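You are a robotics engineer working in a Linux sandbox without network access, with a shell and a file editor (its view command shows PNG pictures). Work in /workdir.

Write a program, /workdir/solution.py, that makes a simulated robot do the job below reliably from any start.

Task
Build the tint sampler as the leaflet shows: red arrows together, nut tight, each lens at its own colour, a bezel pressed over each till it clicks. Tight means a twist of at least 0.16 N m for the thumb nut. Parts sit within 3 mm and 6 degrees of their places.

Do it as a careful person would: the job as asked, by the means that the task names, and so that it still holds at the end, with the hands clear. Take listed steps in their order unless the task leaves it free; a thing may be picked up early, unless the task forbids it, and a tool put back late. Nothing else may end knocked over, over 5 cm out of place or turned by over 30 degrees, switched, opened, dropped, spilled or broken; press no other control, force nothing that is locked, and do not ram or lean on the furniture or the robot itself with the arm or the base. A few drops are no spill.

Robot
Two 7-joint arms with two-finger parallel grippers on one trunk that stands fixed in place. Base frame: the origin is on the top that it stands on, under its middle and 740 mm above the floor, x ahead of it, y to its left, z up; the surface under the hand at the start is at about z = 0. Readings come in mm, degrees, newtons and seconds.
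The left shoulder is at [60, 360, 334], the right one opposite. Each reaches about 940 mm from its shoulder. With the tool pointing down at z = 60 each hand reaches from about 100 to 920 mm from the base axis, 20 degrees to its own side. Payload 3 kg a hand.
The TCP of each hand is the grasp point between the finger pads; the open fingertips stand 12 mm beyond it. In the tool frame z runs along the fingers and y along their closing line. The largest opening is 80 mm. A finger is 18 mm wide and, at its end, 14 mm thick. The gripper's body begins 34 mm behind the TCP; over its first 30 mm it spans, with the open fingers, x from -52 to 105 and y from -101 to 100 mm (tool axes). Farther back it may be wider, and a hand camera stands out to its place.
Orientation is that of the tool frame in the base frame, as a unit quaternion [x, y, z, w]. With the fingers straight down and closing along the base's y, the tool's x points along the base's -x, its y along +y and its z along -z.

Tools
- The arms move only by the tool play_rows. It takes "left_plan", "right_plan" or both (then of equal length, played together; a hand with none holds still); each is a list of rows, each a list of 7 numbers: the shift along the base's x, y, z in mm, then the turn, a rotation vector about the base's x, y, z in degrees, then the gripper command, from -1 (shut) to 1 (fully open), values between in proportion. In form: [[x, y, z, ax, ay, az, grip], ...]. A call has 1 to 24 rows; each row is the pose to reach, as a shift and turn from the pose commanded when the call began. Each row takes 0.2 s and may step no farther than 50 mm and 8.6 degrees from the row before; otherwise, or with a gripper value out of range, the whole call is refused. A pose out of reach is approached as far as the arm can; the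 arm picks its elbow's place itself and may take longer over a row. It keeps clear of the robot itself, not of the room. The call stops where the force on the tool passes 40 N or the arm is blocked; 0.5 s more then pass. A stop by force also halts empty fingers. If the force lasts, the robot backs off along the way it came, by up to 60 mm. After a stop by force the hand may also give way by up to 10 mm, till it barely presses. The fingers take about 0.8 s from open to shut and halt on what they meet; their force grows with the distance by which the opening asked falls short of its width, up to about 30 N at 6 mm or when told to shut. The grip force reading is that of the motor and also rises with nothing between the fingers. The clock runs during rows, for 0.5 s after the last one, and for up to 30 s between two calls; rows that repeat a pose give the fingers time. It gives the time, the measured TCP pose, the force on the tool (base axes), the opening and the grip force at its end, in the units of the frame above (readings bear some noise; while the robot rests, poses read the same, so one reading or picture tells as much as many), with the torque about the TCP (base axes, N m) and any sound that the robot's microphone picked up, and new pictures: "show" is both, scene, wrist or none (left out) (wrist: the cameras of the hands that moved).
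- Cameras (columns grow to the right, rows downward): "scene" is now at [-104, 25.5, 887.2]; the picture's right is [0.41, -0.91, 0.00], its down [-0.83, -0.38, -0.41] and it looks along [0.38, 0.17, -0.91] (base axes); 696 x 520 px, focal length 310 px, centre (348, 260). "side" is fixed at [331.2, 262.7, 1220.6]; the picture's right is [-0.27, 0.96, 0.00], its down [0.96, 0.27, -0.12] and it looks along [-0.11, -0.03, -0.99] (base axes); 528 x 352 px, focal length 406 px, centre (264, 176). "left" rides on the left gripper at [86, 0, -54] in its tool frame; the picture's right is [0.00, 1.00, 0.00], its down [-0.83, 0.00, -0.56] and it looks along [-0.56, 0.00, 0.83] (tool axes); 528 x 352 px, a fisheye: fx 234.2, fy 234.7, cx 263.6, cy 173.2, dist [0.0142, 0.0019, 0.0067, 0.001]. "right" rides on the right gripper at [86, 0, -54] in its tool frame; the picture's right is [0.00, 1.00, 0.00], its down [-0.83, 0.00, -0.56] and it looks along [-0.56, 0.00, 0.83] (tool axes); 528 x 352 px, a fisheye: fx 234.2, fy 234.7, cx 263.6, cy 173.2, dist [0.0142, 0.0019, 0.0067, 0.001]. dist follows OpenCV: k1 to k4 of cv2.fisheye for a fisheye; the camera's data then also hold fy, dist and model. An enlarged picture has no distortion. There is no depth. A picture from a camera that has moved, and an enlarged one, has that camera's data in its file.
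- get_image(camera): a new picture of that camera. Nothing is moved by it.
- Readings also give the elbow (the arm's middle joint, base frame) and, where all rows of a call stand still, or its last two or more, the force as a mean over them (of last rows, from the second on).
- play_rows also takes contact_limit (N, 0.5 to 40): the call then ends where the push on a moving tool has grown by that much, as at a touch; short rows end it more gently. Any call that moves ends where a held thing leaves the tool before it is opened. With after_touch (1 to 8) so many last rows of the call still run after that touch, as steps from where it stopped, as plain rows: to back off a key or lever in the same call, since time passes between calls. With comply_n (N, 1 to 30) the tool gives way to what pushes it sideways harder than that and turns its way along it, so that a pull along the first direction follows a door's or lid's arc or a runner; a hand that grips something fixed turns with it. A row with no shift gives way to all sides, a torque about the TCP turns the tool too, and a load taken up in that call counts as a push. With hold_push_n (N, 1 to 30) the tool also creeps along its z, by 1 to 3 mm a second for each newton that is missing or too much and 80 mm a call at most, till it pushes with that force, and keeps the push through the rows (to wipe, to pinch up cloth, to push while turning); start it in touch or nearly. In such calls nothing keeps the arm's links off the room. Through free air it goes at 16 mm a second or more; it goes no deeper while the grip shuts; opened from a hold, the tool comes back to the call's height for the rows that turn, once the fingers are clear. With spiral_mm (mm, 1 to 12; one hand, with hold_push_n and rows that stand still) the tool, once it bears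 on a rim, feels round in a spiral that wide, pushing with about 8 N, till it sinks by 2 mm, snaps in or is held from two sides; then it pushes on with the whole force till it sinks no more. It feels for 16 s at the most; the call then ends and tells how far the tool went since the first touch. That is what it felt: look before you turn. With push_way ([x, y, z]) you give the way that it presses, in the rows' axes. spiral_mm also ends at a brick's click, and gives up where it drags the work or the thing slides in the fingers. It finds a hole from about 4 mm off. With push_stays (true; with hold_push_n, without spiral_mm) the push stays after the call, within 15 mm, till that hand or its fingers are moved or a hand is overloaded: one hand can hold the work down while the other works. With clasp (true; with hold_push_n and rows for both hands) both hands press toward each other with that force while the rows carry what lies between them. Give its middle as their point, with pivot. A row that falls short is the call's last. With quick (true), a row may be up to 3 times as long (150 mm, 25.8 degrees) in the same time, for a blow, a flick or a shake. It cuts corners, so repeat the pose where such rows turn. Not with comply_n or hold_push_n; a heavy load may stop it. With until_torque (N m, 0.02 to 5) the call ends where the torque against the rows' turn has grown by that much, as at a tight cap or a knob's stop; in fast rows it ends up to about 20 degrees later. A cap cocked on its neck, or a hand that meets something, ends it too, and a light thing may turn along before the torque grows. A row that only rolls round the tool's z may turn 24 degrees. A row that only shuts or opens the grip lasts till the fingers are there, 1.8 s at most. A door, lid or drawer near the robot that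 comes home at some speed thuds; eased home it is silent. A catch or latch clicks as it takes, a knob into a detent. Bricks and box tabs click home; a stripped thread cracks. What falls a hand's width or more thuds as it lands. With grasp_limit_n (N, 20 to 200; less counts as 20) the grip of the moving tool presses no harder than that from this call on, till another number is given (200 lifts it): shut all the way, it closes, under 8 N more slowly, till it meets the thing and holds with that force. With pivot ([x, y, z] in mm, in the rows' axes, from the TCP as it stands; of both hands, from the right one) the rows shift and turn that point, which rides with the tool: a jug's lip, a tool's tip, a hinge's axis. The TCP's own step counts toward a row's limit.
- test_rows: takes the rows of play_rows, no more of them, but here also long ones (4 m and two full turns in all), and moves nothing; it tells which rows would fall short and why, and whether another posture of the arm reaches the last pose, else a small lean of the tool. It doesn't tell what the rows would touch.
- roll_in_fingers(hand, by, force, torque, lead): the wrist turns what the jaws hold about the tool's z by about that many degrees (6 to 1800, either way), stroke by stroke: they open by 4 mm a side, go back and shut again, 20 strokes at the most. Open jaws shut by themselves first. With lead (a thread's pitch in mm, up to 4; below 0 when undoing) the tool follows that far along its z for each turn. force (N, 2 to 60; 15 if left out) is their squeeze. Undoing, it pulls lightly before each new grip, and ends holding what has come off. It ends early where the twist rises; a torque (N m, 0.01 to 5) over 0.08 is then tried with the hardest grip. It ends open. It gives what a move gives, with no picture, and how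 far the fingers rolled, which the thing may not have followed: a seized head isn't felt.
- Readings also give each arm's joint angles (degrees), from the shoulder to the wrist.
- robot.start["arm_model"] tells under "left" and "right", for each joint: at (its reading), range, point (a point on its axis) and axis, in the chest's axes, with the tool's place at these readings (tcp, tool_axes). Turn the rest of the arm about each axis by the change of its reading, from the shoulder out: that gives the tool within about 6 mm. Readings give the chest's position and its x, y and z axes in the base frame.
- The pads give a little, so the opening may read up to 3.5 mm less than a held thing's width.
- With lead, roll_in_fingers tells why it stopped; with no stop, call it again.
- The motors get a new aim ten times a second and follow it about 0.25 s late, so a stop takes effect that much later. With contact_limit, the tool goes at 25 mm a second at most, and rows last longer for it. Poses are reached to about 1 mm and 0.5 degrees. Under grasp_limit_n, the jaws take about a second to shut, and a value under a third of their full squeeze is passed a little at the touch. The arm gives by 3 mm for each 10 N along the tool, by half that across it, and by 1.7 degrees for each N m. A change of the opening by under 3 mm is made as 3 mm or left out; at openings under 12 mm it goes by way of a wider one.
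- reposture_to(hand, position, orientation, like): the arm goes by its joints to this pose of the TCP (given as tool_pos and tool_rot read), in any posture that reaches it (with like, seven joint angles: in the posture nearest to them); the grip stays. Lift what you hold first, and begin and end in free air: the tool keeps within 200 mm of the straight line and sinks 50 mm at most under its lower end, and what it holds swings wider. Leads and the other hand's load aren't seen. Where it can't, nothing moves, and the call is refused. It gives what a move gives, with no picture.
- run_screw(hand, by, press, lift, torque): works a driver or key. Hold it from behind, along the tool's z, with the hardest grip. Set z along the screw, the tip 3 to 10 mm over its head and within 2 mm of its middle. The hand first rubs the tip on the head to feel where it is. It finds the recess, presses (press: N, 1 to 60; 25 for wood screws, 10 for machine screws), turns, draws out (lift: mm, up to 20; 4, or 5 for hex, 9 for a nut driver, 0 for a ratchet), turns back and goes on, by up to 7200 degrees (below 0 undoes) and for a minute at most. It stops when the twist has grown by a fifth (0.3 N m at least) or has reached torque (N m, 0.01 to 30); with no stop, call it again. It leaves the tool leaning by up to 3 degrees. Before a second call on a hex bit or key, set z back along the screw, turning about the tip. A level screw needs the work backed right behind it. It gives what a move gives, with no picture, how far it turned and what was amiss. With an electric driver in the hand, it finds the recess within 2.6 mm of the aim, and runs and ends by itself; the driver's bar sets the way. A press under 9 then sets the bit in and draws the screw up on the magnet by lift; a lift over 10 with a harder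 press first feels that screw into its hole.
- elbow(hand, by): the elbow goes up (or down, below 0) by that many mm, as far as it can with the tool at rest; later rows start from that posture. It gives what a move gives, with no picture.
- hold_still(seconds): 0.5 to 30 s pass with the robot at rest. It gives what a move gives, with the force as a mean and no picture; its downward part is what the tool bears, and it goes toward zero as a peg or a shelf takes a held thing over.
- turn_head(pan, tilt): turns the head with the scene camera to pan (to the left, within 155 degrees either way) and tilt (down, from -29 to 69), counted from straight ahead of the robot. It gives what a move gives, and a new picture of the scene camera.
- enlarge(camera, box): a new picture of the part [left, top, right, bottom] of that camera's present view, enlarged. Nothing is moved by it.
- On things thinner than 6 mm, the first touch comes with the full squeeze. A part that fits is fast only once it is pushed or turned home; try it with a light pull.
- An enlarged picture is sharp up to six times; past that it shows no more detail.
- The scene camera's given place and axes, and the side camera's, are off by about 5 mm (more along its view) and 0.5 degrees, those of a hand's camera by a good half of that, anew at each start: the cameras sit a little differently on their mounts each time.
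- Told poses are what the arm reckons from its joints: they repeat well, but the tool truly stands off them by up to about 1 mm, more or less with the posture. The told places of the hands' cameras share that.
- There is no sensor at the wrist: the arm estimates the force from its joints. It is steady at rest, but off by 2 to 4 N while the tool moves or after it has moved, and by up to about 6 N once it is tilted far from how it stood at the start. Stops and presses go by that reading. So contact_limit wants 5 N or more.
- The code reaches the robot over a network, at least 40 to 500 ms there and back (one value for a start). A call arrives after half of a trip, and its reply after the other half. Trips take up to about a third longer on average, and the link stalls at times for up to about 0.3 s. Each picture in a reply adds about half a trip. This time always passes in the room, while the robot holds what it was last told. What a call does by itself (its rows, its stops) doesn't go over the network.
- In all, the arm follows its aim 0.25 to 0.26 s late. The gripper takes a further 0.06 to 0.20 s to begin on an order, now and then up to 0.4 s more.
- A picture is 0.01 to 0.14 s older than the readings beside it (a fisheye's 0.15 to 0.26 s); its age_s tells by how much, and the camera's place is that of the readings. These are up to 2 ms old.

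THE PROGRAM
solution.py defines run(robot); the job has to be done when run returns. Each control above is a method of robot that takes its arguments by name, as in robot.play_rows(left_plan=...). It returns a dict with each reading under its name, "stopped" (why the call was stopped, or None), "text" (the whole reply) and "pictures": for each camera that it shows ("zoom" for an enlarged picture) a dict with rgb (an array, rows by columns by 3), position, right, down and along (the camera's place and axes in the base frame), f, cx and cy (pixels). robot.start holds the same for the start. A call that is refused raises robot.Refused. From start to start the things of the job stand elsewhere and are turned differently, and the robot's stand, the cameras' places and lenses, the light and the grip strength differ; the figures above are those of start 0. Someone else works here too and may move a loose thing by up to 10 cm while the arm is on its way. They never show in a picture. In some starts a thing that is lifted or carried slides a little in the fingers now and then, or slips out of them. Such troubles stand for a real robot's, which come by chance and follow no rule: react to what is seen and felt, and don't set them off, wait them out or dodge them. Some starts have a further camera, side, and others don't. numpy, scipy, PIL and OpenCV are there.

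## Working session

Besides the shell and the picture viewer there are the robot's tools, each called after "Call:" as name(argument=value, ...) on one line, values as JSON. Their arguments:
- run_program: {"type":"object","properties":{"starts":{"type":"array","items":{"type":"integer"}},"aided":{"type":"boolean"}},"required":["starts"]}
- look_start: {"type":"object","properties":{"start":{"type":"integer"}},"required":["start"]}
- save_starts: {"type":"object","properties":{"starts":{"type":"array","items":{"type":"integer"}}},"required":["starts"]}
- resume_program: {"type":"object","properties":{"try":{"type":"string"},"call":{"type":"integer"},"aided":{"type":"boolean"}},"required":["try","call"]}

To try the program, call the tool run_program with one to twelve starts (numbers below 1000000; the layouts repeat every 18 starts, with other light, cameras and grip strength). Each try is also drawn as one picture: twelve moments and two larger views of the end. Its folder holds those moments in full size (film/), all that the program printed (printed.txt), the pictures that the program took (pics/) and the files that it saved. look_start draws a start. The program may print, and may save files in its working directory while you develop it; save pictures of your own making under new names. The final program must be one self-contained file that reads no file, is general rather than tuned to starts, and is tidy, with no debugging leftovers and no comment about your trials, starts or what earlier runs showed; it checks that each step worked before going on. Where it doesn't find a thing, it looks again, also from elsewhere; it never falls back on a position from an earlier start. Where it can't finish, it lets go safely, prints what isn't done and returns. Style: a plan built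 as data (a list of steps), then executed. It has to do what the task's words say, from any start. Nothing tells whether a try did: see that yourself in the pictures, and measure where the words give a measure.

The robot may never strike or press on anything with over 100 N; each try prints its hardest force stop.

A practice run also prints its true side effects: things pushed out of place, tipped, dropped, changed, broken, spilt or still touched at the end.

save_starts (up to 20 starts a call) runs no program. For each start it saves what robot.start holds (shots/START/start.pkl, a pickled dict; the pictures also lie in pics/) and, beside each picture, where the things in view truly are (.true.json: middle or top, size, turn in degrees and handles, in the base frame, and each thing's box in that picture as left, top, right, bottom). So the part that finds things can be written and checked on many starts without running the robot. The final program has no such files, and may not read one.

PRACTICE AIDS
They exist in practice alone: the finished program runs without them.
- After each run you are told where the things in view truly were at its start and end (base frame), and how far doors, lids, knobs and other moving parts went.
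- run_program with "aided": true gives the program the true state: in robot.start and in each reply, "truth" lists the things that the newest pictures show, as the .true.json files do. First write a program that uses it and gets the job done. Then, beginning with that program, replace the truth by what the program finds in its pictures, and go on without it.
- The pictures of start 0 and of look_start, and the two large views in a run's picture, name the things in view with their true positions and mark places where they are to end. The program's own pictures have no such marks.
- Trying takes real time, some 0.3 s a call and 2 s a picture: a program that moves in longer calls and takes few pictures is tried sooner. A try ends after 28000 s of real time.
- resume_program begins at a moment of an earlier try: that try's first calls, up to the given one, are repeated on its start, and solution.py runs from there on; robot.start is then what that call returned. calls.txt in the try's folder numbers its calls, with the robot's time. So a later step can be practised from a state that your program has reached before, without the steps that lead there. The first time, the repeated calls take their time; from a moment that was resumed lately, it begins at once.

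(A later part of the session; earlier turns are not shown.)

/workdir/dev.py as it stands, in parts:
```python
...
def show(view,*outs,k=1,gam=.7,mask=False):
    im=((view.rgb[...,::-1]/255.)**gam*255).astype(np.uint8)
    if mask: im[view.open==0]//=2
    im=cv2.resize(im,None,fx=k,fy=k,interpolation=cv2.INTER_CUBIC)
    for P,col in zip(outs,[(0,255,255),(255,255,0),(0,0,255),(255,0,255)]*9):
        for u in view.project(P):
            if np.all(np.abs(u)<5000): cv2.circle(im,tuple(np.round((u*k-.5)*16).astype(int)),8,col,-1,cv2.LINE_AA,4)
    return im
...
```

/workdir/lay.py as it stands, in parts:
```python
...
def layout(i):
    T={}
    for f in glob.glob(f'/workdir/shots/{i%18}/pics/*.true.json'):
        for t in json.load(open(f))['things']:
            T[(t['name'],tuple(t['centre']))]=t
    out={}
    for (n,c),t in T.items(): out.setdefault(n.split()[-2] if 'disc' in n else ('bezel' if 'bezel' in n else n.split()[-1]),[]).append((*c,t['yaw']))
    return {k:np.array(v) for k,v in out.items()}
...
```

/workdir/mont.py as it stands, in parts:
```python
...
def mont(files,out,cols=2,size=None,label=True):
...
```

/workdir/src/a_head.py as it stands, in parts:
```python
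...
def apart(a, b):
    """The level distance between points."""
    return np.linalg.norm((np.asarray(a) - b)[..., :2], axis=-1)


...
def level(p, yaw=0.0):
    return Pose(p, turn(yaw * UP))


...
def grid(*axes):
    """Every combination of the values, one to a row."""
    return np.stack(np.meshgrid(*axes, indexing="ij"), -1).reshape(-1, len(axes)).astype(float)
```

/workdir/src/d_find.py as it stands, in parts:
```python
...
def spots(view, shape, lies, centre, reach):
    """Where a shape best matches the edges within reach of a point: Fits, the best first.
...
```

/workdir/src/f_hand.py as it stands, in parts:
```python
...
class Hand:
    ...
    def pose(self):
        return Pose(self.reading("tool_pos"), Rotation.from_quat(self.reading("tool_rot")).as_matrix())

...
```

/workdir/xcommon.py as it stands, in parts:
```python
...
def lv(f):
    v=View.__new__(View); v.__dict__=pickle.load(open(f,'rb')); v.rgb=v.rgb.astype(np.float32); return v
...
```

```bash
cd /workdir; cat src/g_room.py; cat dev.py xcommon.py lay.py t3.py t4.py; cat solution.py
```

```text
# ---------------------------------------------------------------- keeping clear

HOVER = 90.0  # the height of the grasp point from which a hand goes straight down
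ALL_YAWS = np.arange(0.0, 360.0, 15.0)
SWINGS = [-150, -135, -120, -45, -30, 0, 30, 45, 120, 135, 150]
MAST = [(0, 0, 55, 105), (38, 0, 34, 105), (-10, 0, 32, 300), (-50, 0, 50, 900)]
# The gripper, its camera and the wrist as balls in the tool frame: x, y, z, radius.
GRIPPER = np.vstack([grid([-22, 22], [-89, -45, 0, 45, 89], [-46, -85], [13]), grid([0], [0], [-135, -200, -255], [48]),
                     [[-36, 0, -56, 17], [36, 0, -56, 22], [62, 0, -56, 20], [86, 0, -58, 24]]])
FINGER = np.vstack([grid([-5, 5], [4, 10], [7.5], [4.5]), [[0, 8, -6, 11], [0, 17, -24, 14]]])

Stance = namedtuple("Stance", "merit posture yaw")


def tool_balls(opening, load=None, hold=None):
    """Balls round the hand and what it holds, in the tool frame."""
    finger = FINGER + [0, opening / 2, 0, 0]
    balls = [GRIPPER, finger, finger * [1, -1, 1, 1]]
    if load:
        rim = (SHAPES[load].radius - 5) * heading(np.arange(0, 360, 15 if load == "wheel" else 60)) + 5 * UP
        balls.append(np.column_stack([hold(rim), np.full(len(rim), 5.0)]))
    return np.vstack(balls)


def arm_balls(chain, postures, tool):
    """Balls round an arm, as centres and radii: one set for the upper arm and one for all beyond the elbow."""
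    points, directions, place, axes = chain.forward(postures)
    shoulder, upper_end, elbow, wrist = (points[:, joint] for joint in (0, 2, 3, 4))
    upper = [shoulder + share * (upper_end - shoulder) for share in (0.3, 0.55, 0.8)]
    upper += [joint + side * 62 * directions[:, k] for joint, k in ((shoulder, 1), (elbow, 3)) for side in (-1, 1)]
    fore = [wrist - back * directions[:, 4] for back in (0, 80, 160, 240)]
    fore += [wrist + side * 45 * directions[:, 5] for side in (-1, 1)]
    hand = tool[:, :3] @ axes.transpose(0, 2, 1) + place[:, None]
    return (np.stack(upper, 1), np.full(len(upper), 60.0)), \
        (np.concatenate([np.stack(fore, 1), hand], 1), np.concatenate([np.full(len(fore), 50.0), tool[:, 3]]))


def gap(these, those):
    """The least distance between two sets of balls, for each posture."""
    return (np.linalg.norm(these[0][:, :, None] - those[0][:, None], axis=-1) - these[1][:, None] - those[1]).min((1, 2))


class Room:
    """What stands on the table, and postures and routes that keep the arms clear of it."""

    def __init__(self, hands):
        self.hands, self.things, self.leaflet = hands, [], None
        self.fixtures = MAST + [(*hand.chain.shoulder[:2], *post) for hand in hands for post in ((95, 140), (62, 334))]
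        self.whims = np.random.default_rng(0)

    def posts(self):
        """Upright cylinders round all that is in the way: x, y, radius, top."""
        held = [hand.load for hand in self.hands]
        table = (0, 0, 5000, 0 if self.leaflet else LEAFLET_HEIGHT)
        standing = [post for thing in self.things if thing not in held for post in thing.posts]
        return np.array([table, *self.fixtures, *standing], float)

    def clearance(self, hand, postures, tool, posts):
        """How far the arm keeps from everything, for each posture."""
        upper, outer = arm_balls(hand.chain, postures, tool)
        centres, radii = outer
        aside = apart(centres[:, :, None, :2], posts[:, :2]) - posts[:, 2]
        above = centres[:, :, None, 2] - posts[:, 3]
        distance = np.where((aside > 0) & (above > 0), np.hypot(aside, above), np.maximum(aside, above)).min(2)
        if self.leaflet:
            x, y, z = np.moveaxis(self.leaflet.inverse()(centres), -1, 0)
            face = (z * LEAFLET_DEPTH - x * LEAFLET_HEIGHT) / np.hypot(LEAFLET_DEPTH, LEAFLET_HEIGHT)
            distance = np.minimum(distance, np.max([face, -x, np.abs(y) - LEAFLET_WIDTH / 2, z - LEAFLET_HEIGHT], 0))
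        other = next(other for other in self.hands if other is not hand)
        bodies = [[part[..., :5, :] if part.ndim > 1 else part[:5] for part in upper],
                  arm_balls(other.chain, other.posture[None], GRIPPER)[0]]
        return np.min([(distance - radii).min(1), *(gap(outer, body) for body in bodies)], 0)

    def stances(self, hand, place, tool, yaws=ALL_YAWS, whim=0.0):
        """For each yaw, the best posture from which the hand can go straight down to a place.

        The merit grows with the slack of the joints and with the clearance, and is negative where there is none.
        """
        posts = self.posts()
        posts = posts[(apart(posts, place) > posts[:, 2]) & (apart(posts, place) < posts[:, 2] + 330)]
        yaw, swing, flip = grid(yaws, SWINGS, [1, -1]).T
        high, low = (hand.chain.solve([*place[:2], z], yaw, swing, flip) for z in (max(HOVER, place[2]), place[2]))
        slack = np.minimum(hand.chain.slack(high), hand.chain.slack(low))
        merit, fit = np.full(len(yaw), -100.0), slack > 3.5
        if fit.any():
            clear = np.minimum(*(self.clearance(hand, postures[fit], tool, posts) for postures in (high, low)))
            ease = np.minimum(slack[fit], 15) + 0.3 * np.minimum(clear, 30) + np.minimum(clear, 8)
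            ease += whim * self.whims.random(fit.sum()) - 0.025 * np.abs(swing[fit]) - 2.0 * (flip[fit] < 0)
            merit[fit] = np.where(clear > 1, np.maximum(ease, 0.1), clear - 2)
        merit -= 1e-4 * np.nan_to_num(np.abs(high - hand.posture).max(1)) * merit.clip(0)
        best = merit.reshape(len(yaws), -1).argmax(1) + np.arange(len(yaws)) * 2 * len(SWINGS)
        return [Stance(merit[k], high[k], yaw[k]) for k in best]

    def route(self, hand, goal):
        """Postures up to the goal, between which the arm can go straight by its joints."""
        chain, start, posts = hand.chain, hand.posture, self.posts()
        tool = tool_balls(hand.width, hand.load and hand.load.kind, hand.hold)
        at_ends = self.clearance(hand, np.array([start, goal]), tool, posts)

        def free(a, b):
            shares = np.linspace(0, 1, 4 + int(np.abs(b - a).max() / 4))[:, None]
            postures = a + shares * (b - a)
            places = chain.forward(postures)[2]
            strays = np.linalg.norm(places - places[0] - shares * (places[-1] - places[0]), axis=1).max()
            if strays > 160 or places[:, 2].min() < min(places[0, 2], places[-1, 2]) - 35:
                return False
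            from_ends = np.abs(postures[:, None] - [start, goal]).max(2)
            needed = np.minimum((at_ends - 4 + 0.5 * from_ends).min(1), 25)
            return (self.clearance(hand, postures, tool, posts) > needed).all()

        def length(*postures):
            return np.linalg.norm(np.diff(postures, axis=0), axis=1).sum()

        if free(start, goal):
            return [goal]
        ends = chain.forward(np.array([start, goal]))[2] - chain.shoulder
        share, reach, height, swing = grid(np.linspace(0, 1, 5), [260, 340, 420, 560], [130, 200, 320], SWINGS).T
        places = reach[:, None] * heading(np.interp(share, [0, 1], bearing(ends))) + chain.shoulder * [1, 1, 0]
        vias = chain.solve(places + height[:, None] * UP, 0.0, swing)
        vias[:, 6] = np.interp(share, [0, 1], [start[6], goal[6]])
        vias = vias[chain.slack(vias) > 3.5]
        vias = sorted(vias[self.clearance(hand, vias, tool, posts) > 25], key=lambda via: length(start, via, goal))
        firsts, lasts = [], []
        for via in vias:
            first, last = free(start, via), free(via, goal)
            if first and last:
                return [via, goal]
            firsts += [via] * int(first)
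            lasts += [via] * int(last)
        pairs = sorted(((a, b) for a in firsts[:40] for b in lasts[:40]), key=lambda pair: length(start, *pair, goal))
        for a, b in pairs:
            if free(a, b):
                return [a, b, goal]
        raise Setback(f"there is no clear route for the {hand.side} arm")

    def park(self, hand):
        """Puts an arm away at its own side."""
        place = hand.chain.shoulder * [1, 1, 0] + [0, 580 * hand.outward, 270]
        if apart(hand.pose.p, place) > 20:
            for posture in self.route(hand, hand.chain.solve(place, 0.0)[0]):
                hand.take_posture(posture)

    def travel(self, hand, goal):
        """Takes one arm to a posture, with the other one out of the way."""
        self.park(next(other for other in self.hands if other is not hand))
        for posture in self.route(hand, goal):
            hand.take_posture(posture)


import pickle, json, glob, os
from mont import mont
for _f in sorted(glob.glob('/workdir/src/[a-y]_*.py')): exec(compile(open(_f).read(),_f,'exec'))
def load(f):
    if f.endswith('.pkl'): return pickle.load(open(f,'rb'))
    d=json.load(open(f[:-4]+'.json')); d['rgb']=cv2.imread(f)[...,::-1].copy(); return d
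def show(view,*outs,k=1,gam=.7,mask=False):
    im=((view.rgb[...,::-1]/255.)**gam*255).astype(np.uint8)
    if mask: im[view.open==0]//=2
    im=cv2.resize(im,None,fx=k,fy=k,interpolation=cv2.INTER_CUBIC)
    for P,col in zip(outs,[(0,255,255),(255,255,0),(0,0,255),(255,0,255)]*9):
        for u in view.project(P):
            if np.all(np.abs(u)<5000): cv2.circle(im,tuple(np.round((u*k-.5)*16).astype(int)),8,col,-1,cv2.LINE_AA,4)
    return im
np.set_printoptions(precision=2,suppress=True,linewidth=160)
import sys; sys.path.insert(0,'/workdir')
from dev import *
def snap(name,view,*outs,**k):
    cv2.imwrite(name+'.png',show(view,*outs,**k)); keep(name,view)
def keep(name,view):
    d=dict(view.__dict__); d['rgb']=d['rgb'].astype(np.uint8); pickle.dump(d,open(name+'.pkl','wb'))
def lv(f):
    v=View.__new__(View); v.__dict__=pickle.load(open(f,'rb')); v.rgb=v.rgb.astype(np.float32); return v
def pf(tag,f): print(tag,f.pose.p,'yaw %.2f'%f.pose.yaw,'tilt',f.pose.R[:2,2]*57.3,'sup %.2f'%f.support)
def st(h,tag,r=None):
    r=r or {}; extra={k:v for k,v in r.items() if not k.startswith(('left','right','chest','head','stopped','stops so')) and k not in('text','pictures','time_s','truth') and v is not None}
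    print(tag,'t',h.link.readings['time_s'],'at',h.pose.p,'e',h.pose.p-h.aim.p,'F',h.reading('wrist_force'),'Tz',h.reading('wrist_torque')[2],'w',h.width,extra or '',(r.get('stopped') or '')[:75])
def resumed(robot,start):
    s=pickle.load(open(f'/workdir/shots/{start%18}/start.pkl','rb'))
    class R:
        def __getattr__(self,n): return getattr(robot,n)
    r=R(); r.start=s; link=Link(r); L=Hand(link,'left'); R_=Hand(link,'right')
    link('hold_still',seconds=.5)
    for h in(L,R_): h.aim=h.pose; h.opening=h.width if h.reading('grip_force')<10 else 0
    return link,L,R_
def go(h,p,yaw,swing=0):
    q=h.chain.solve(np.array(p,float),yaw,swing)[0]; t=h.link.readings['time_s']; q0=h.posture
    try: h.take_posture(q); print('go',p,yaw,swing,'dt %.1f'%(h.link.readings['time_s']-t),'q',h.posture.round(),'err',np.abs(h.posture-q).max().round(1),(h.pose.p-p).round(1))
    except Setback as e: print('FAIL',p,yaw,swing,q,e)
import json,glob,numpy as np
def layout(i):
    T={}
    for f in glob.glob(f'/workdir/shots/{i%18}/pics/*.true.json'):
        for t in json.load(open(f))['things']:
            T[(t['name'],tuple(t['centre']))]=t
    out={}
    for (n,c),t in T.items(): out.setdefault(n.split()[-2] if 'disc' in n else ('bezel' if 'bezel' in n else n.split()[-1]),[]).append((*c,t['yaw']))
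    return {k:np.array(v) for k,v in out.items()}
if __name__=='__main__':
  for i in range(18):
    L=layout(i); f=lambda a:'(%d,%d)'%tuple(a[:2])
    l=L['lens']
    print(i,'foot',f(L['foot'][0]),int(L['foot'][0][3]),'wheel',f(L['wheel'][0]) if 'wheel' in L else None,int(L['wheel'][0][3]) if 'wheel' in L else '','nut',f(L['nut'][0]) if 'nut' in L else None,'lens x%d..%d y%d..%d'%(l[:,0].min(),l[:,0].max(),l[:,1].min(),l[:,1].max()),'bez',' '.join(f(b) for b in L['bezel']))
from dev import *
from lay import layout
import time
class FR:
    Refused=KeyError
    def __init__(s,i): s.start=pickle.load(open(f'/workdir/shots/{i}/start.pkl','rb'))
def setup(i):
    link=Link(FR(i)); link.readings=dict(link.readings); H=[Hand(link,s) for s in('left','right')]; room=Room(H)
    for h in H:
        def tp(q,h=h): link.readings[h.side+'_joint angles']=q; h.n=getattr(h,'n',0)+1
        h.take_posture=tp
    return link,H,room
if __name__=='__main__':
  for i in range(18):
    link,H,room=setup(i); t=time.time()
    for h in H: room.park(h)
    o=[h.n for h in H]
    for h,sg in zip(H,(1,-1)): room.travel(h,h.chain.solve([430,640*sg,400],-150*sg)[0])
    print(i,o,[h.n for h in H],round(time.time()-t,2),H[0].posture,H[1].posture)
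exec(open('xcommon.py').read())
from lay import layout
import time
D=sorted(glob.glob('runs/02[012]_start*')); ims=[]
for d in D:
    n=int(d.split('start')[1]); L=layout(n); v=lv(d+'/s.pkl'); t=time.time(); o=[]
    f=find_leaflet(v); print(n,f.pose.p,f.pose.yaw,f.support,time.time()-t)
    u=v.project(f.pose([110,0,100])).astype(int); ims.append(show(v,f.pose(leaflet_border(0)),k=2)[max(0,2*u[1]-150):2*u[1]+170,2*u[0]-240:2*u[0]+240])
mont(ims,'v/a.png',3)
exec(open('/workdir/xcommon.py').read())
def run(robot):
    link=Link(robot); H=[Hand(link,s) for s in('left','right')]; room=Room(H)
    for h in H: room.park(h)
    print([(h.calibrate(),h.mount.p.round(1).tolist()) for h in H])
    r=link('turn_head',pan=0,tilt=62); v=View(r['pictures']['scene'],told_camera(r['pictures']['scene'])); keep('s',v)
    for k,c in enumerate(grid([100,500],[-600,-200,200,600],[0])):
        keep(f's{k}',link.enlarged('scene',v,v.project(c+grid([-235,235],[-235,235],[0]))))
    for h,sg in zip(H,(1,-1)):
        room.travel(h,h.chain.solve([430,640*sg,400],-150*sg)[0])
        keep(h.side[0],h.look())
        for k,c in enumerate(grid([100,400],[sg*600],[0])):
            keep(f'{h.side[0]}{k}',h.look(c+grid([-200,200],[-200,200],[0])))
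```

```bash
cd /workdir; cat mont.py; python lay.py; cat > t5.py <<'E'
exec(open('xcommon.py').read())
d='runs/020_start20'
d=sorted(glob.glob('runs/02[012]_start*'))
print(d)
d=d[1]
ims=[show(lv(f'{d}/s{k}.pkl')) for k in (7,6,5,4,3,2,1,0)]
print([i.shape for i in ims])
mont(ims,'v/a.png',4)
ims=[show(lv(f'{d}/{k}.pkl')) for k in ('s','l','l0','l1','r','r0','r1')]
print([i.shape for i in ims])
mont(ims,'v/b.png',4)
E
python t5.py
```

```text
import sys,cv2,numpy as np
def mont(files,out,cols=2,size=None,label=True):
    ims=[cv2.imread(f) if isinstance(f,str) else f for f in files]
    if size: ims=[cv2.resize(i,None,fx=size/max(i.shape[:2]),fy=size/max(i.shape[:2]),interpolation=cv2.INTER_AREA if size<max(i.shape[:2]) else cv2.INTER_CUBIC) for i in ims]
    h=max(i.shape[0] for i in ims); w=max(i.shape[1] for i in ims)
    rows=(len(ims)+cols-1)//cols
    M=np.zeros((rows*h,cols*w,3),np.uint8)
    for k,i in enumerate(ims):
        y,x=k//cols*h,k%cols*w
        M[y:y+i.shape[0],x:x+i.shape[1]]=i
        if label and isinstance(files[k],str): cv2.putText(M,files[k].split('/')[-1][:-4],(x+3,y+12),0,0.42,(0,255,255),1)
    cv2.imwrite(out,M)
if __name__=='__main__':
    mont(sys.argv[4:],sys.argv[1],int(sys.argv[2]),int(sys.argv[3]) or None)
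0 foot (290,230) -90 wheel (211,591) 141 nut (442,387) lens x174..253 y-182..43 bez (74,219) (424,-31) (103,67) (399,-243) (417,-120)
1 foot (383,177) -90 wheel (375,586) 61 nut (423,365) lens x228..300 y-230..-15 bez (449,6) (168,59) (634,-235) (93,-97) (482,-117)
2 foot (340,180) -90 wheel (403,507) 179 nut (455,336) lens x227..301 y-228..-11 bez (399,6) (129,68) (401,-324) (399,-107) (490,-15)
3 foot (340,180) -90 wheel (262,570) 131 nut (499,397) lens x230..308 y-225..-16 bez (385,-328) (99,175) (490,-354) (116,-160) (416,-11)
4 foot (340,180) -90 wheel (263,585) -98 nut (333,392) lens x227..305 y-230..-8 bez (355,-367) (112,82) (658,-192) (381,-235) (394,-1)
5 foot (362,161) -93 wheel (317,513) -170 nut (415,344) lens x225..300 y-229..-15 bez (123,-99) (116,167) (370,-44) (577,-223) (450,-38)
6 foot (340,180) -90 wheel (342,540) 104 nut (518,292) lens x230..307 y-226..-17 bez (541,-62) (386,-87) (457,-246) (347,-302) (427,-1)
7 foot (393,170) 90 wheel (273,562) 17 nut (489,484) lens x223..306 y-226..-10 bez (375,0) (195,184) (412,-90) (94,-165) (629,-211)
8 foot (248,257) -91 wheel (178,681) 8 nut (274,473) lens x124..205 y-125..79 bez (423,54) (254,-19) (-32,162) (288,-110) (334,-31)
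9 foot (290,-270) -90 wheel (286,71) 87 nut (482,-105) lens x174..253 y-675..-458 bez (-1,-491) (487,-507) (42,-707) (327,-476) (411,-476)
10 foot (340,280) -90 wheel (240,628) -55 nut (476,473) lens x228..304 y-132..86 bez (135,227) (165,-84) (535,-81) (428,25) (368,-97)
11 foot (340,166) -95 wheel (270,515) -165 nut (459,430) lens x227..305 y-225..-8 bez (513,-168) (576,-259) (366,-92) (69,-214) (128,-75)
12 foot (275,165) 179 wheel (326,532) -108 nut (472,300) lens x230..303 y-230..-12 bez (467,-28) (565,-147) (463,-153) (247,-325) (457,126)
13 foot (340,80) -90 wheel (318,429) -121 nut (498,127) lens x230..300 y-325..-115 bez (372,-104) (359,-193) (459,-114) (408,-338) (83,-143)
14 foot (375,174) -92 wheel (390,535) -170 nut (459,341) lens x224..300 y-226..-14 bez (559,-113) (464,-175) (379,-302) (413,-88) (413,-6)
15 foot (297,261) -93 wheel (353,638) 158 nut (469,359) lens x230..304 y-125..90 bez (417,64) (454,-207) (314,-244) (476,-45) (592,-79)
16 foot (340,180) -90 wheel (369,546) -74 nut (506,244) lens x223..303 y-229..-15 bez (380,-3) (375,-80) (398,-294) (512,-153) (621,-237)
17 foot (361,164) -91 wheel (269,512) 108 nut (452,325) lens x227..300 y-229..-11 bez (114,-211) (355,-291) (141,-33) (247,-370) (414,-81)
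['runs/020_start20', 'runs/021_start18', 'runs/022_start22', 'runs/022_start25', 'runs/022_start26', 'runs/022_start27', 'runs/022_start29', 'runs/022_start30', 'runs/022_start33']
[(520, 696, 3), (520, 696, 3), (520, 696, 3), (520, 696, 3), (520, 696, 3), (520, 696, 3), (520, 696, 3), (520, 696, 3)]
[(520, 696, 3), (352, 528, 3), (528, 528, 3), (528, 528, 3), (352, 528, 3), (528, 528, 3), (528, 528, 3)]
```

View /workdir/v/a.png

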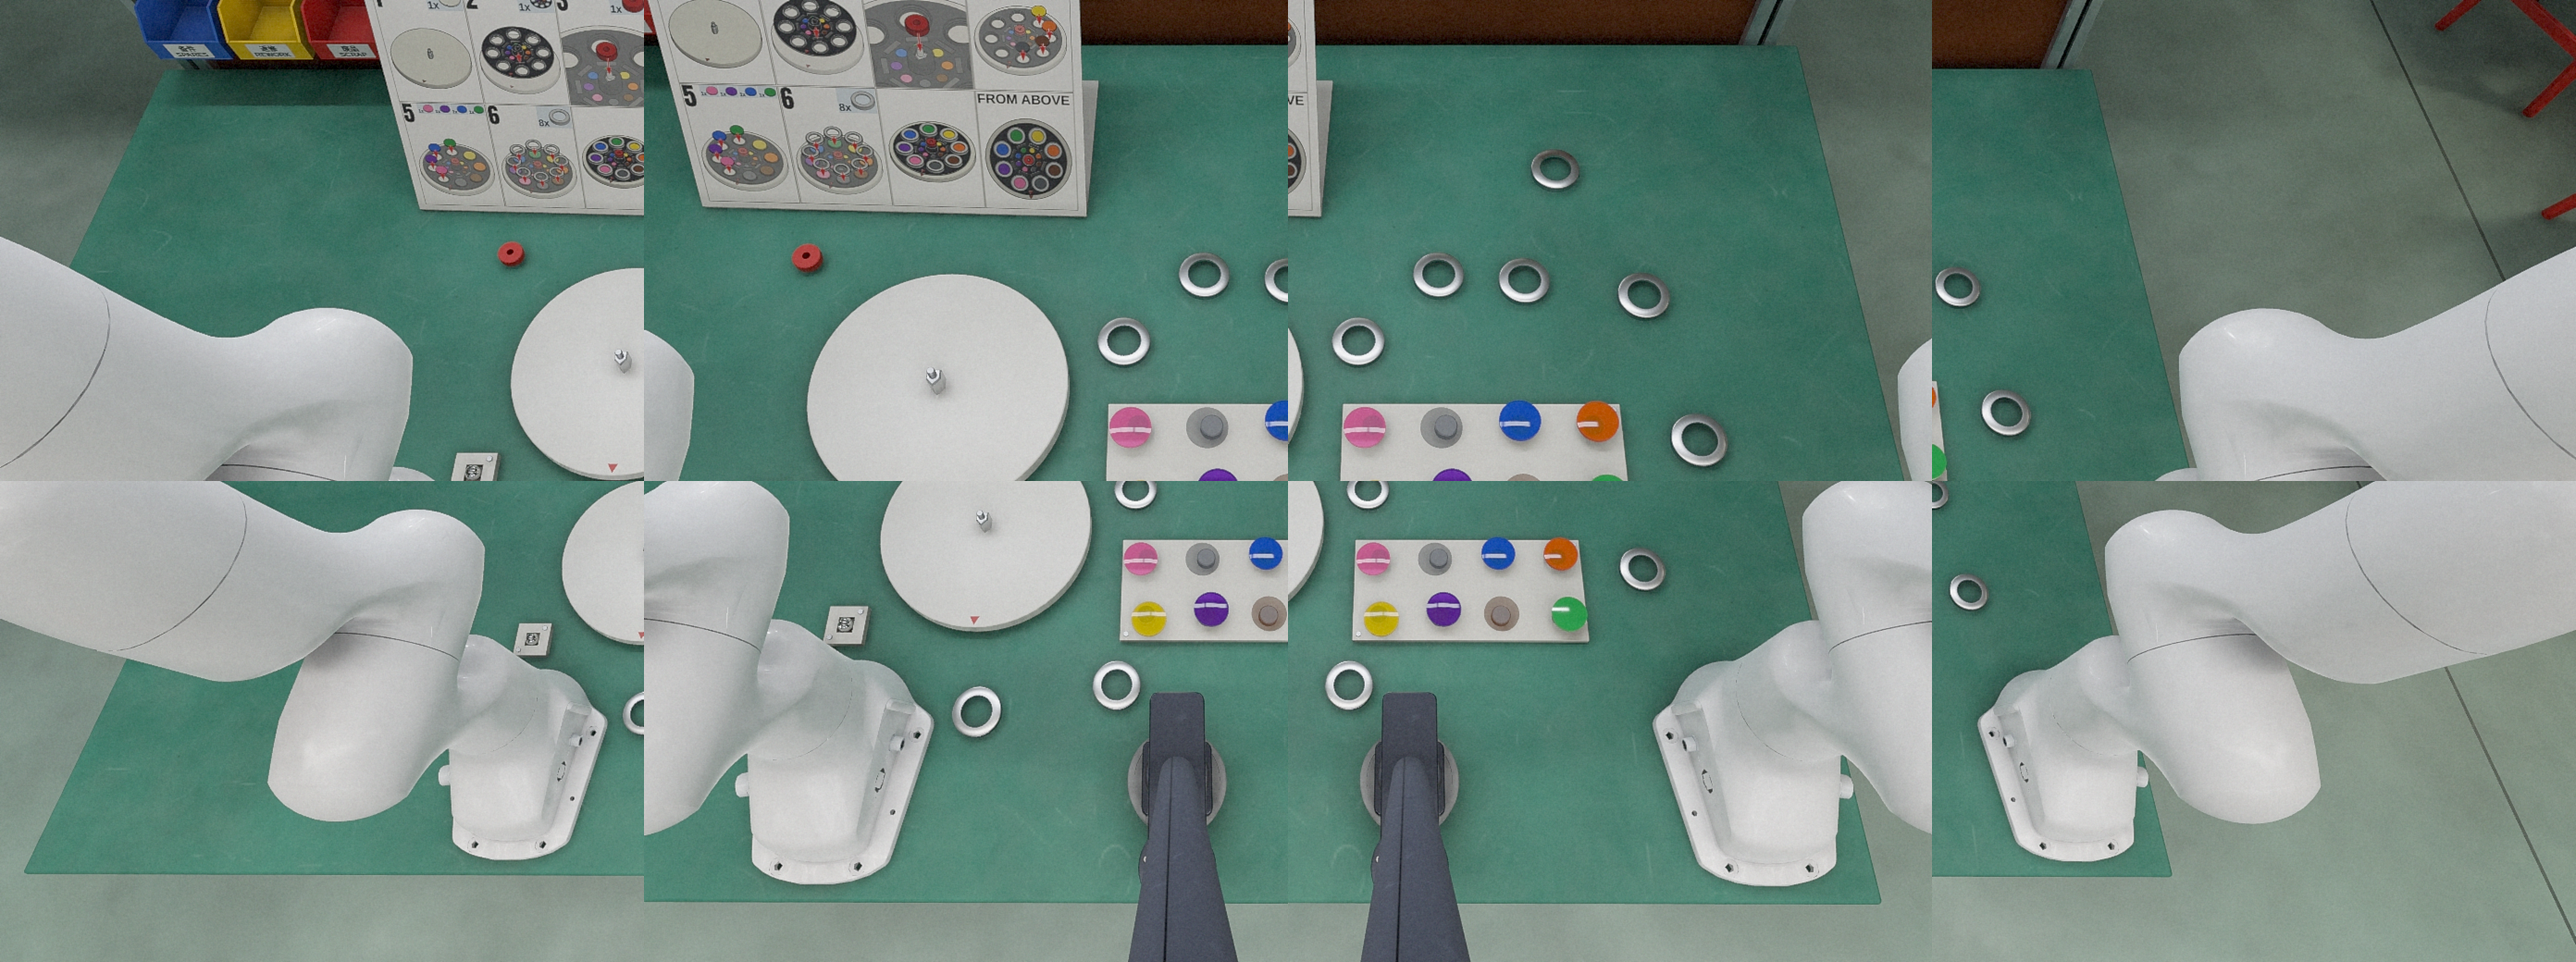

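View /workdir/v/b.png

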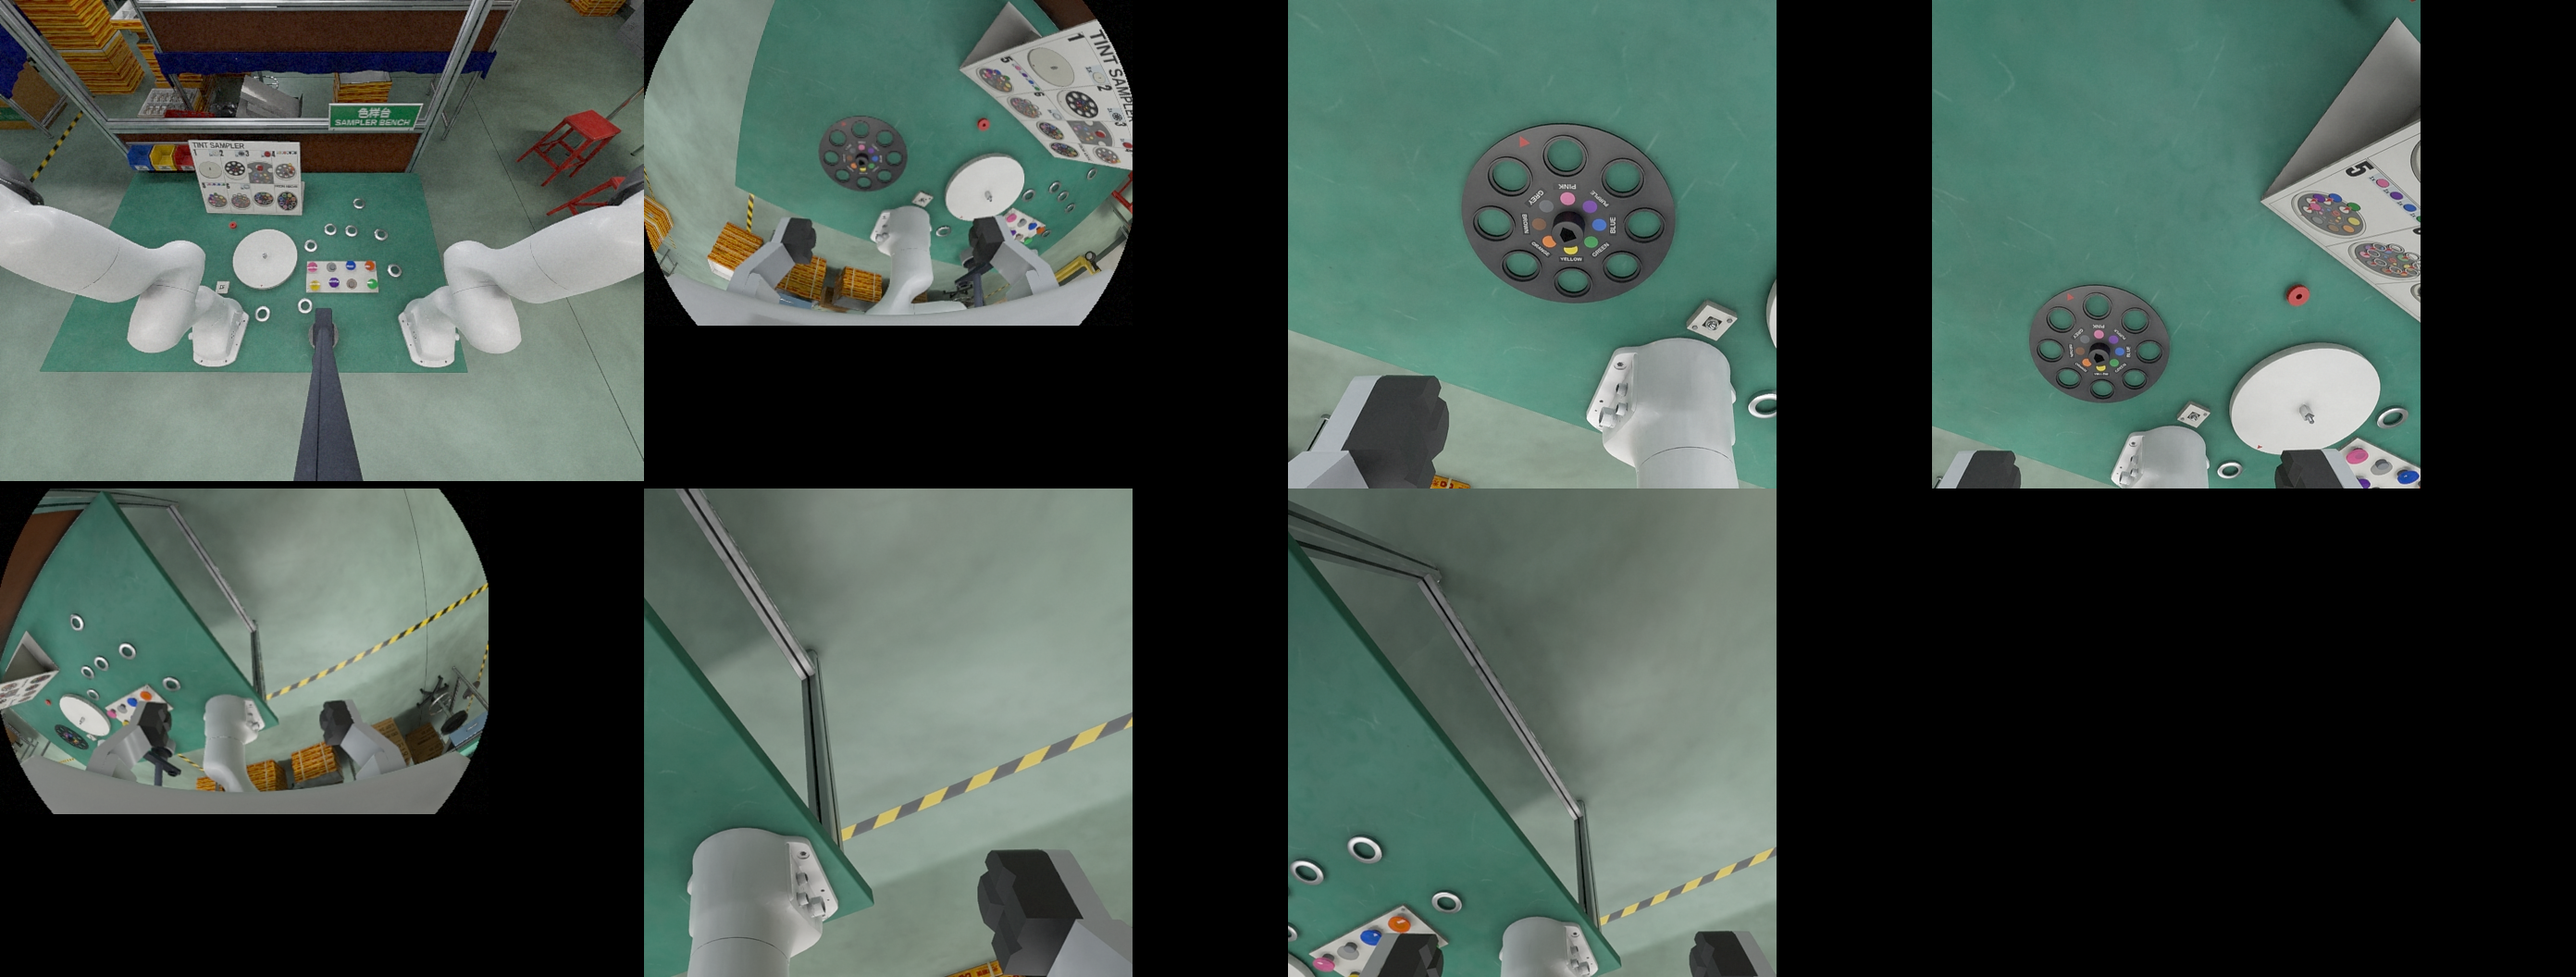

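```bash
cd /workdir; cat > t6.py <<'E'
exec(open('xcommon.py').read())
from lay import layout
import time
D=sorted(glob.glob('runs/02[012]_start*'))
C=grid([100,500],[-600,-200,200,600],[0])
for d in D:
    n=int(d.split('start')[1]); L=layout(n); print('==',n,n%18)
    for kind,z in (('bezel',0),('lens',20),('nut',0)):
        t=time.time(); o=[]
        for k,c in enumerate(C):
            v=lv(f'{d}/s{k}.pkl')
            for s in spots(v,SHAPES[kind],[level([0,0,z])],c,200):
                tr=L.get(kind,np.zeros((1,4))+1e4); e=apart(tr[:,:3],s.pose.p).min()
                o.append((s.support,e,s.pose.p,k))
        o.sort(key=lambda a:-a[0])
        print(kind,'%.1fs'%(time.time()-t),' '.join('%.2f%s'%(a[0],'*' if a[1]<22 else '(%d,%d)'%tuple(a[2][:2])) for a in o[:(4 if kind=='nut' else 12)]))
E
python t6.py
```

```text
== 20 2
bezel 0.4s 0.84(588,-263) 0.84(494,-190) 0.83(572,-143) 0.82* 0.82* 0.79* 0.77* 0.74* 0.57(383,431) 0.55(492,533) 0.51(449,578) 0.49(489,472)
lens 0.6s 0.92* 0.88(439,424) 0.85(377,427) 0.85(484,528) 0.83(484,466) 0.82* 0.81(443,572) 0.80* 0.80* 0.78* 0.78* 0.74*
nut 0.8s 0.81* 0.50(380,431) 0.49(346,472) 0.49(234,-154)
== 18 0
bezel 0.3s 0.82* 0.82* 0.82(247,-284) 0.81* 0.79(352,44) 0.79* 0.77(567,-169) 0.75* 0.41(264,-38) 0.40(571,448) 0.39(567,343) 0.39(586,242)
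lens 0.5s 0.90* 0.89* 0.83* 0.83* 0.82* 0.78* 0.76* 0.73* 0.72(106,65) 0.70(343,41) 0.68(238,-283) 0.64(556,-162)
nut 0.8s 0.74* 0.59(664,351) 0.52(184,-115) 0.52(106,62)
== 22 4
bezel 0.3s 0.86* 0.84* 0.83(527,-362) 0.81* 0.80(566,-189) 0.77* 0.71(432,-136) 0.71* 0.43(225,-174) 0.38(228,-247) 0.36(244,-22) 0.36(623,67)
lens 0.5s 0.87* 0.84* 0.80* 0.78* 0.77* 0.77* 0.73* 0.72* 0.70* 0.66(342,-382) 0.63(369,-243) 0.62(382,-17)
nut 0.8s 0.75* 0.60(689,174) 0.50(296,-102) 0.49(105,74)
== 25 7
bezel 0.3s 0.84(571,-50) 0.83* 0.82* 0.79* 0.77(395,-292) 0.74* 0.73(453,-176) 0.73* 0.38(624,364) 0.36(315,-7) 0.36(303,-75) 0.34(243,-150)
lens 0.5s 0.88* 0.84* 0.81* 0.80* 0.78* 0.76* 0.74* 0.71* 0.69(188,191) 0.66(363,1) 0.65(611,-208) 0.65(362,0)
nut 0.8s 0.84* 0.45(91,-157) 0.44(619,-208) 0.43(395,-293)
== 26 8
bezel 0.3s 0.80* 0.80* 0.80* 0.79* 0.78(371,-214) 0.78(284,82) 0.77(219,-227) 0.69* 0.43(494,276) 0.40(109,692) 0.37(470,374) 0.37(220,-127)
lens 0.5s 0.83* 0.80* 0.78* 0.77* 0.75* 0.75* 0.73* 0.70(253,-14) 0.69(212,-228) 0.69(287,-102) 0.68(275,76) 0.64(331,-32)
nut 0.8s 0.55(669,350) 0.49(560,389) 0.46(-19,159) 0.45(260,-19)
== 27 9
bezel 0.3s 0.85(432,-600) 0.81* 0.80* 0.80(519,-691) 0.63* 0.55(253,1) 0.54(253,-6) 0.54* 0.52(208,108) 0.52(211,48) 0.52(261,150) 0.50(358,95)
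lens 0.5s 0.87(242,-1) 0.85(314,137) 0.84(250,144) 0.84(352,33) 0.82(205,105) 0.82(353,97) 0.80(304,-5) 0.78(207,43) 0.63(505,-681) 0.61(319,-470) 0.60(281,72) 0.58(401,-473)
nut 0.8s 0.86* 0.54(687,-241) 0.52(356,34) 0.52(356,97)
== 29 11
bezel 0.3s 0.81* 0.80* 0.80(556,-60) 0.78* 0.75(337,-327) 0.74* 0.72(431,-217) 0.67* 0.55(264,429) 0.48(322,446) 0.41(609,377) 0.39(247,-233)
lens 0.5s 0.91(259,424) 0.89* 0.83(319,440) 0.82* 0.80* 0.80* 0.79* 0.79* 0.77* 0.70* 0.70(137,-71) 0.69(368,-86)
nut 0.8s 0.76* 0.51(356,496) 0.48(263,427) 0.48(321,444)
== 30 12
bezel 0.3s 0.88* 0.84(45,-154) 0.84* 0.83(500,-255) 0.80* 0.79* 0.78(401,-272) 0.75* 0.54(338,442) 0.51(392,471) 0.50(411,528) 0.39(619,274)
lens 0.5s 0.88* 0.85(332,439) 0.85(388,465) 0.82* 0.79(405,524) 0.79* 0.78* 0.77* 0.76* 0.76* 0.70(243,-328) 0.67*
nut 0.8s 0.82* 0.51(233,-164) 0.48(393,471) 0.48(338,440)
== 33 15
bezel 0.3s 0.84* 0.83* 0.82(113,63) 0.79* 0.79* 0.78* 0.76(137,-88) 0.72(394,-48) 0.54(423,637) 0.53(399,691) 0.46(401,580) 0.43(342,712)
lens 0.5s 0.90* 0.84* 0.82(397,573) 0.81* 0.80* 0.79(417,629) 0.79(393,684) 0.77* 0.76* 0.73* 0.72(339,704) 0.69(310,-240)
nut 0.9s 0.76* 0.62(678,316) 0.49(398,579) 0.48(135,-90)
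```

```bash
cd /workdir; ls runs; ls runs/013*| head -40; cat xl.py | head -80; grep -v '^$' runs/013*/printed.txt | cut -c1-170 | sed -n 1,45p
```

```text
002_start2
003_start2
003_start9
004_start2
005_start2
006_start2
007_start2
008_start2
009_start2
010_start2
011_start2
012_start2
013_start2
014_start2
015_start2
016_start2
017_start2
018_start2
019_start2
020_start20
021_start18
022_start22
022_start25
022_start26
022_start27
022_start29
022_start30
022_start33
b1a.pkl
b1a.png
b1b.pkl
b1b.png
b1c.pkl
b1c.png
b1e.pkl
b1e.png
b2a.pkl
b2a.png
b2b.pkl
b2b.png
b2c.pkl
b2c.png
b2e.pkl
b2e.png
b3a.pkl
b3a.png
b3b.pkl
b3b.png
b3c.pkl
b3c.png
b3e.pkl
b3e.png
calls.txt
film
film.png
l0a.pkl
l0a.png
l0b.pkl
l0b.png
l0e.pkl
l0e.png
l4a.pkl
l4a.png
l4b.pkl
l4b.png
l4e.pkl
l4e.png
l5a.pkl
import numpy as np, pickle, os, time
from scipy.spatial.transform import Rotation as Rot
DOWN = np.array([[-1,0,0],[0,1,0],[0,0,-1.]])
def Rz(d): return Rot.from_euler('z',d,degrees=True).as_matrix()
def Ry(d): return Rot.from_euler('y',d,degrees=True).as_matrix()
def Rx(d): return Rot.from_euler('x',d,degrees=True).as_matrix()
CAM=np.array([86,0,-54.]); ALONG=np.array([-0.5605,0,0.8281])
class X:
    def __init__(s,robot):
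        s.r=robot; s.last=robot.start; s.grip={'left':1.,'right':1.}; s.n=0
    def pose(s,h):
        return np.array(s.last[h+'_tool_pos']), Rot.from_quat(s.last[h+'_tool_rot']).as_matrix()
    def call(s,name,**k):
        r=getattr(s.r,name)(**k)
        if 'left_tool_pos' in r: s.last=r
        return r
    def move(s,h,p=None,R=None,grip=None,step=45,**k):
        p0,R0=s.pose(h)
        p=p0 if p is None else np.array(p,float); R=R0 if R is None else R
        if grip is not None: s.grip[h]=grip
        rv=Rot.from_matrix(R@R0.T).as_rotvec(degrees=True)
        n=int(max(1,np.ceil(np.linalg.norm(p-p0)/step),np.ceil(np.linalg.norm(rv)/8)))
        done=0
        while done<n:
            m=min(24,n-done)
            rows=[[*((p-p0)*(i+1)/n),*(rv*(i+1)/n),s.grip[h]] for i in range(m)]
            r=s.call('play_rows',**{h+'_plan':[[float(a) for a in x] for x in rows]},**k)
            done+=m
            if r['stopped']: print('STOP',r['stopped']); break
        q,Q=s.pose(h)
        print(h,'at',q,'err',np.round(q-p,1),np.round(Rot.from_matrix(Q@R.T).as_rotvec(degrees=True),1),'F',r[h+'_wrist_force'],'w',r[h+'_width'],'t',r['time_s'],r[h+'_joint angles'])
        return r
    def aim(s,h,target,dist,yaw,pitch=0):
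        R=Rz(yaw)@Ry(pitch)@DOWN
        p=np.array(target,float)-R@ALONG*dist-R@CAM
        return p,R
    def save(s,name,pic):
        d=dict(pic); d['reading']={k:v for k,v in s.last.items() if k not in('pictures','arm_model')}
        pickle.dump(d,open(name+'.pkl','wb'))
        from PIL import Image
        Image.fromarray(pic['rgb']).save(name+'.png')
    def snap(s,cam,name):
        r=s.call('get_image',camera=cam); p=r['pictures'][cam]; s.save(name,p); return p
    def zoom(s,cam,box,name):
        r=s.call('enlarge',camera=cam,box=[int(b) for b in box]); p=r['pictures']['zoom']; s.save(name,p); return p
    def zoom_at(s,h,P,k,name):
        p,R=s.pose(h)
        c=R.T@(np.array(P)-p)-CAM
        v=np.array([c[1],c@np.array([-0.8281,0,-0.5605]),c@ALONG])
        th=np.arctan2(np.hypot(*v[:2]),v[2]); u=v[:2]/max(1e-9,np.hypot(*v[:2]))*th*(1+.0142*th**2)*234.4+[263.6,173.2]
        a=min(175,264/k); u=np.clip(u,[a,a],[528-a,352-a])
        return s.zoom(h,[u[0]-a,u[1]-a,u[0]+a,u[1]+a],name)
def things(r,name): 
    t=r['truth']
    t=t['things'] if isinstance(t,dict) else t
    return [x for x in t if x['name']==name]
l0a [301.65 -85.44  21.32] yaw -0.00 tilt [0.02 0.  ] sup 0.97
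l0b [268.79 148.18  57.26] yaw -0.08 tilt [ 0.29 -1.37] sup 0.27
 held [ 0.35 -0.01 12.78] [ 1.52 -0.23 13.04]
  pre t 370.9 err [0.46 0.53 5.87] F [-0.1  0.1  0.8] 37.8  []
  ins t 373.7 err [0.14 0.52 2.07] F [-1.1 -1.5  2.8] 37.8  []
l7a [302.46 -15.32  21.22] yaw -0.00 tilt [ 0.02 -0.01] sup 0.96
l7b [269.07 211.89  56.84] yaw -0.05 tilt [ 0.73 -0.1 ] sup 0.97
 held [ 0.12 -0.11 12.38] [-0.74  0.09 12.13]
  pre t 392.7 err [ 1.54 -0.34  6.35] F [0.  0.9 0.1] 37.8  []
  ins t 395.3 err [ 1.48 -0.29  4.15] F [-0.3  0.8  0.9] 37.8 : the force on the tool changed by as muc []
l6a [230.96 -85.38  20.84] yaw 0.00 tilt [ 0.03 -0.01] sup 0.95
l6b [313.12 254.86  57.59] yaw -0.07 tilt [0.2  0.14] sup 0.96
 held [-0.25  0.05 12.55] [-0.55 -0.16 12.2 ]
  pre t 415.6 err [ 0.29 -1.43  6.29] F [-0.5  1.  -0.7] 38.2  []
  ins t 418.4 err [ 0.06 -0.57  2.59] F [0.2 0.4 3.9] 38.2  []
l5a [ 297.39 -158.     21.  ] yaw -0.00 tilt [ 0.   -0.03] sup 0.97
l5b [374.71 253.48  56.79] yaw 0.07 tilt [-0.09 -0.01] sup 0.92
 held [-0.16  0.15 12.2 ] [-0.28 -0.17 12.14]
  pre t 439.5 err [-0.75  0.12  6.2 ] F [-0.2 -0.1  0.3] 37.8  []
  ins t 442.8 err [-0.66 -0.15  2.5 ] F [-0.7 -0.7  0.7] 37.8 ): the force on the tool changed by as mu []
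l4a [ 228.41 -228.24   21.42] yaw 0.00 tilt [ 0.02 -0.01] sup 0.93
l4b [417.98 206.78  56.73] yaw -0.11 tilt [-0.25  0.03] sup 0.16
 held [ 0.63 -1.06 44.38] [ 0.83 -0.83 44.51]
  pre t 466.4 err [-0.65  0.6   6.12] F [-0.3  0.   0.2] 0.0  [('stops so far', 1)]
  ins t 469.1 err [-0.63  0.53  1.42] F [ 0.4  0.8 -0.2] 0.0  [('stops so far', 1)]
b3a [400.27   4.93   0.63] yaw 0.00 tilt [0.03 0.  ] sup 0.95
b3b [415.98 145.7   62.95] yaw -0.03 tilt [ 0.13 -0.09] sup 0.90
 held [ 0.05  0.01 14.47] [-1.09 -0.12 14.64]
b3c [340.35 179.28  22.96] yaw 178.10 tilt [0.02 0.02] sup 0.87
  pre t 488.8 err [-0.5   0.39  8.11] F [-0.4  0.4  1.4] 51.1  [('stops so far', 1)]
  z4 t 490.5 err [0.01 0.39 3.41] F [-0.1 -0.8  0.8] 51.1  [('stops so far', 1)]
  z2 t 491.6 err [-0.27  0.42  2.91] F [ 0.4 -0.7  2.2] 51.1  [('stops so far', 1)]
  z0 t 492.8 err [-0.03  0.62  1.01] F [-1.5  2.1  2.9] 51.1  [('stops so far', 1)]
  z-2 t 494.0 err [-0.12  0.66  0.71] F [-2.5  0.6  7.2] 51.1  [('stops so far', 1)]
  z-4 t 495.2 err [-0.28  0.6   0.71] F [-3.2 -0.2  9.5] 51.1  [('stops so far', 1)]
  z-6 t 496.6 err [-0.28  0.6   0.61] F [-4.7 -2.5 13.9] 51.1  [('stops so far', 1)]
  z-8 t 497.8 err [-0.32  0.73 -0.59] F [-5.7 -3.7 17.4] 51.1  [('heard', 'snap'), ('stops so far', 1)]
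head pan, tilt: [12.6, 64.7] heard: snap stops so far: 1
b2a [ 401.31 -323.82    0.54] yaw 0.00 tilt [ 0.05 -0.03] sup 0.94
b2b [368.42 103.75  63.73] yaw -0.16 tilt [ 0.3  -0.03] sup 0.76
 held [ 0.26  0.28 14.76] [ 0.13 -0.08 14.45]
b2c [340.27 179.33  22.58] yaw 178.09 tilt [0.02 0.01] sup 0.77
  pre t 519.6 err [ 0.9  -0.07  8.17] F [-1.5  0.3  0.6] 50.7  [('stops so far', 1)]
  z4 t 521.2 err [ 0.96 -0.16  4.07] F [0.  0.2 2. ] 50.7  [('stops so far', 1)]
  z2 t 522.3 err [0.63 0.18 2.47] F [0.8 0.5 1.8] 50.7  [('stops so far', 1)]
```

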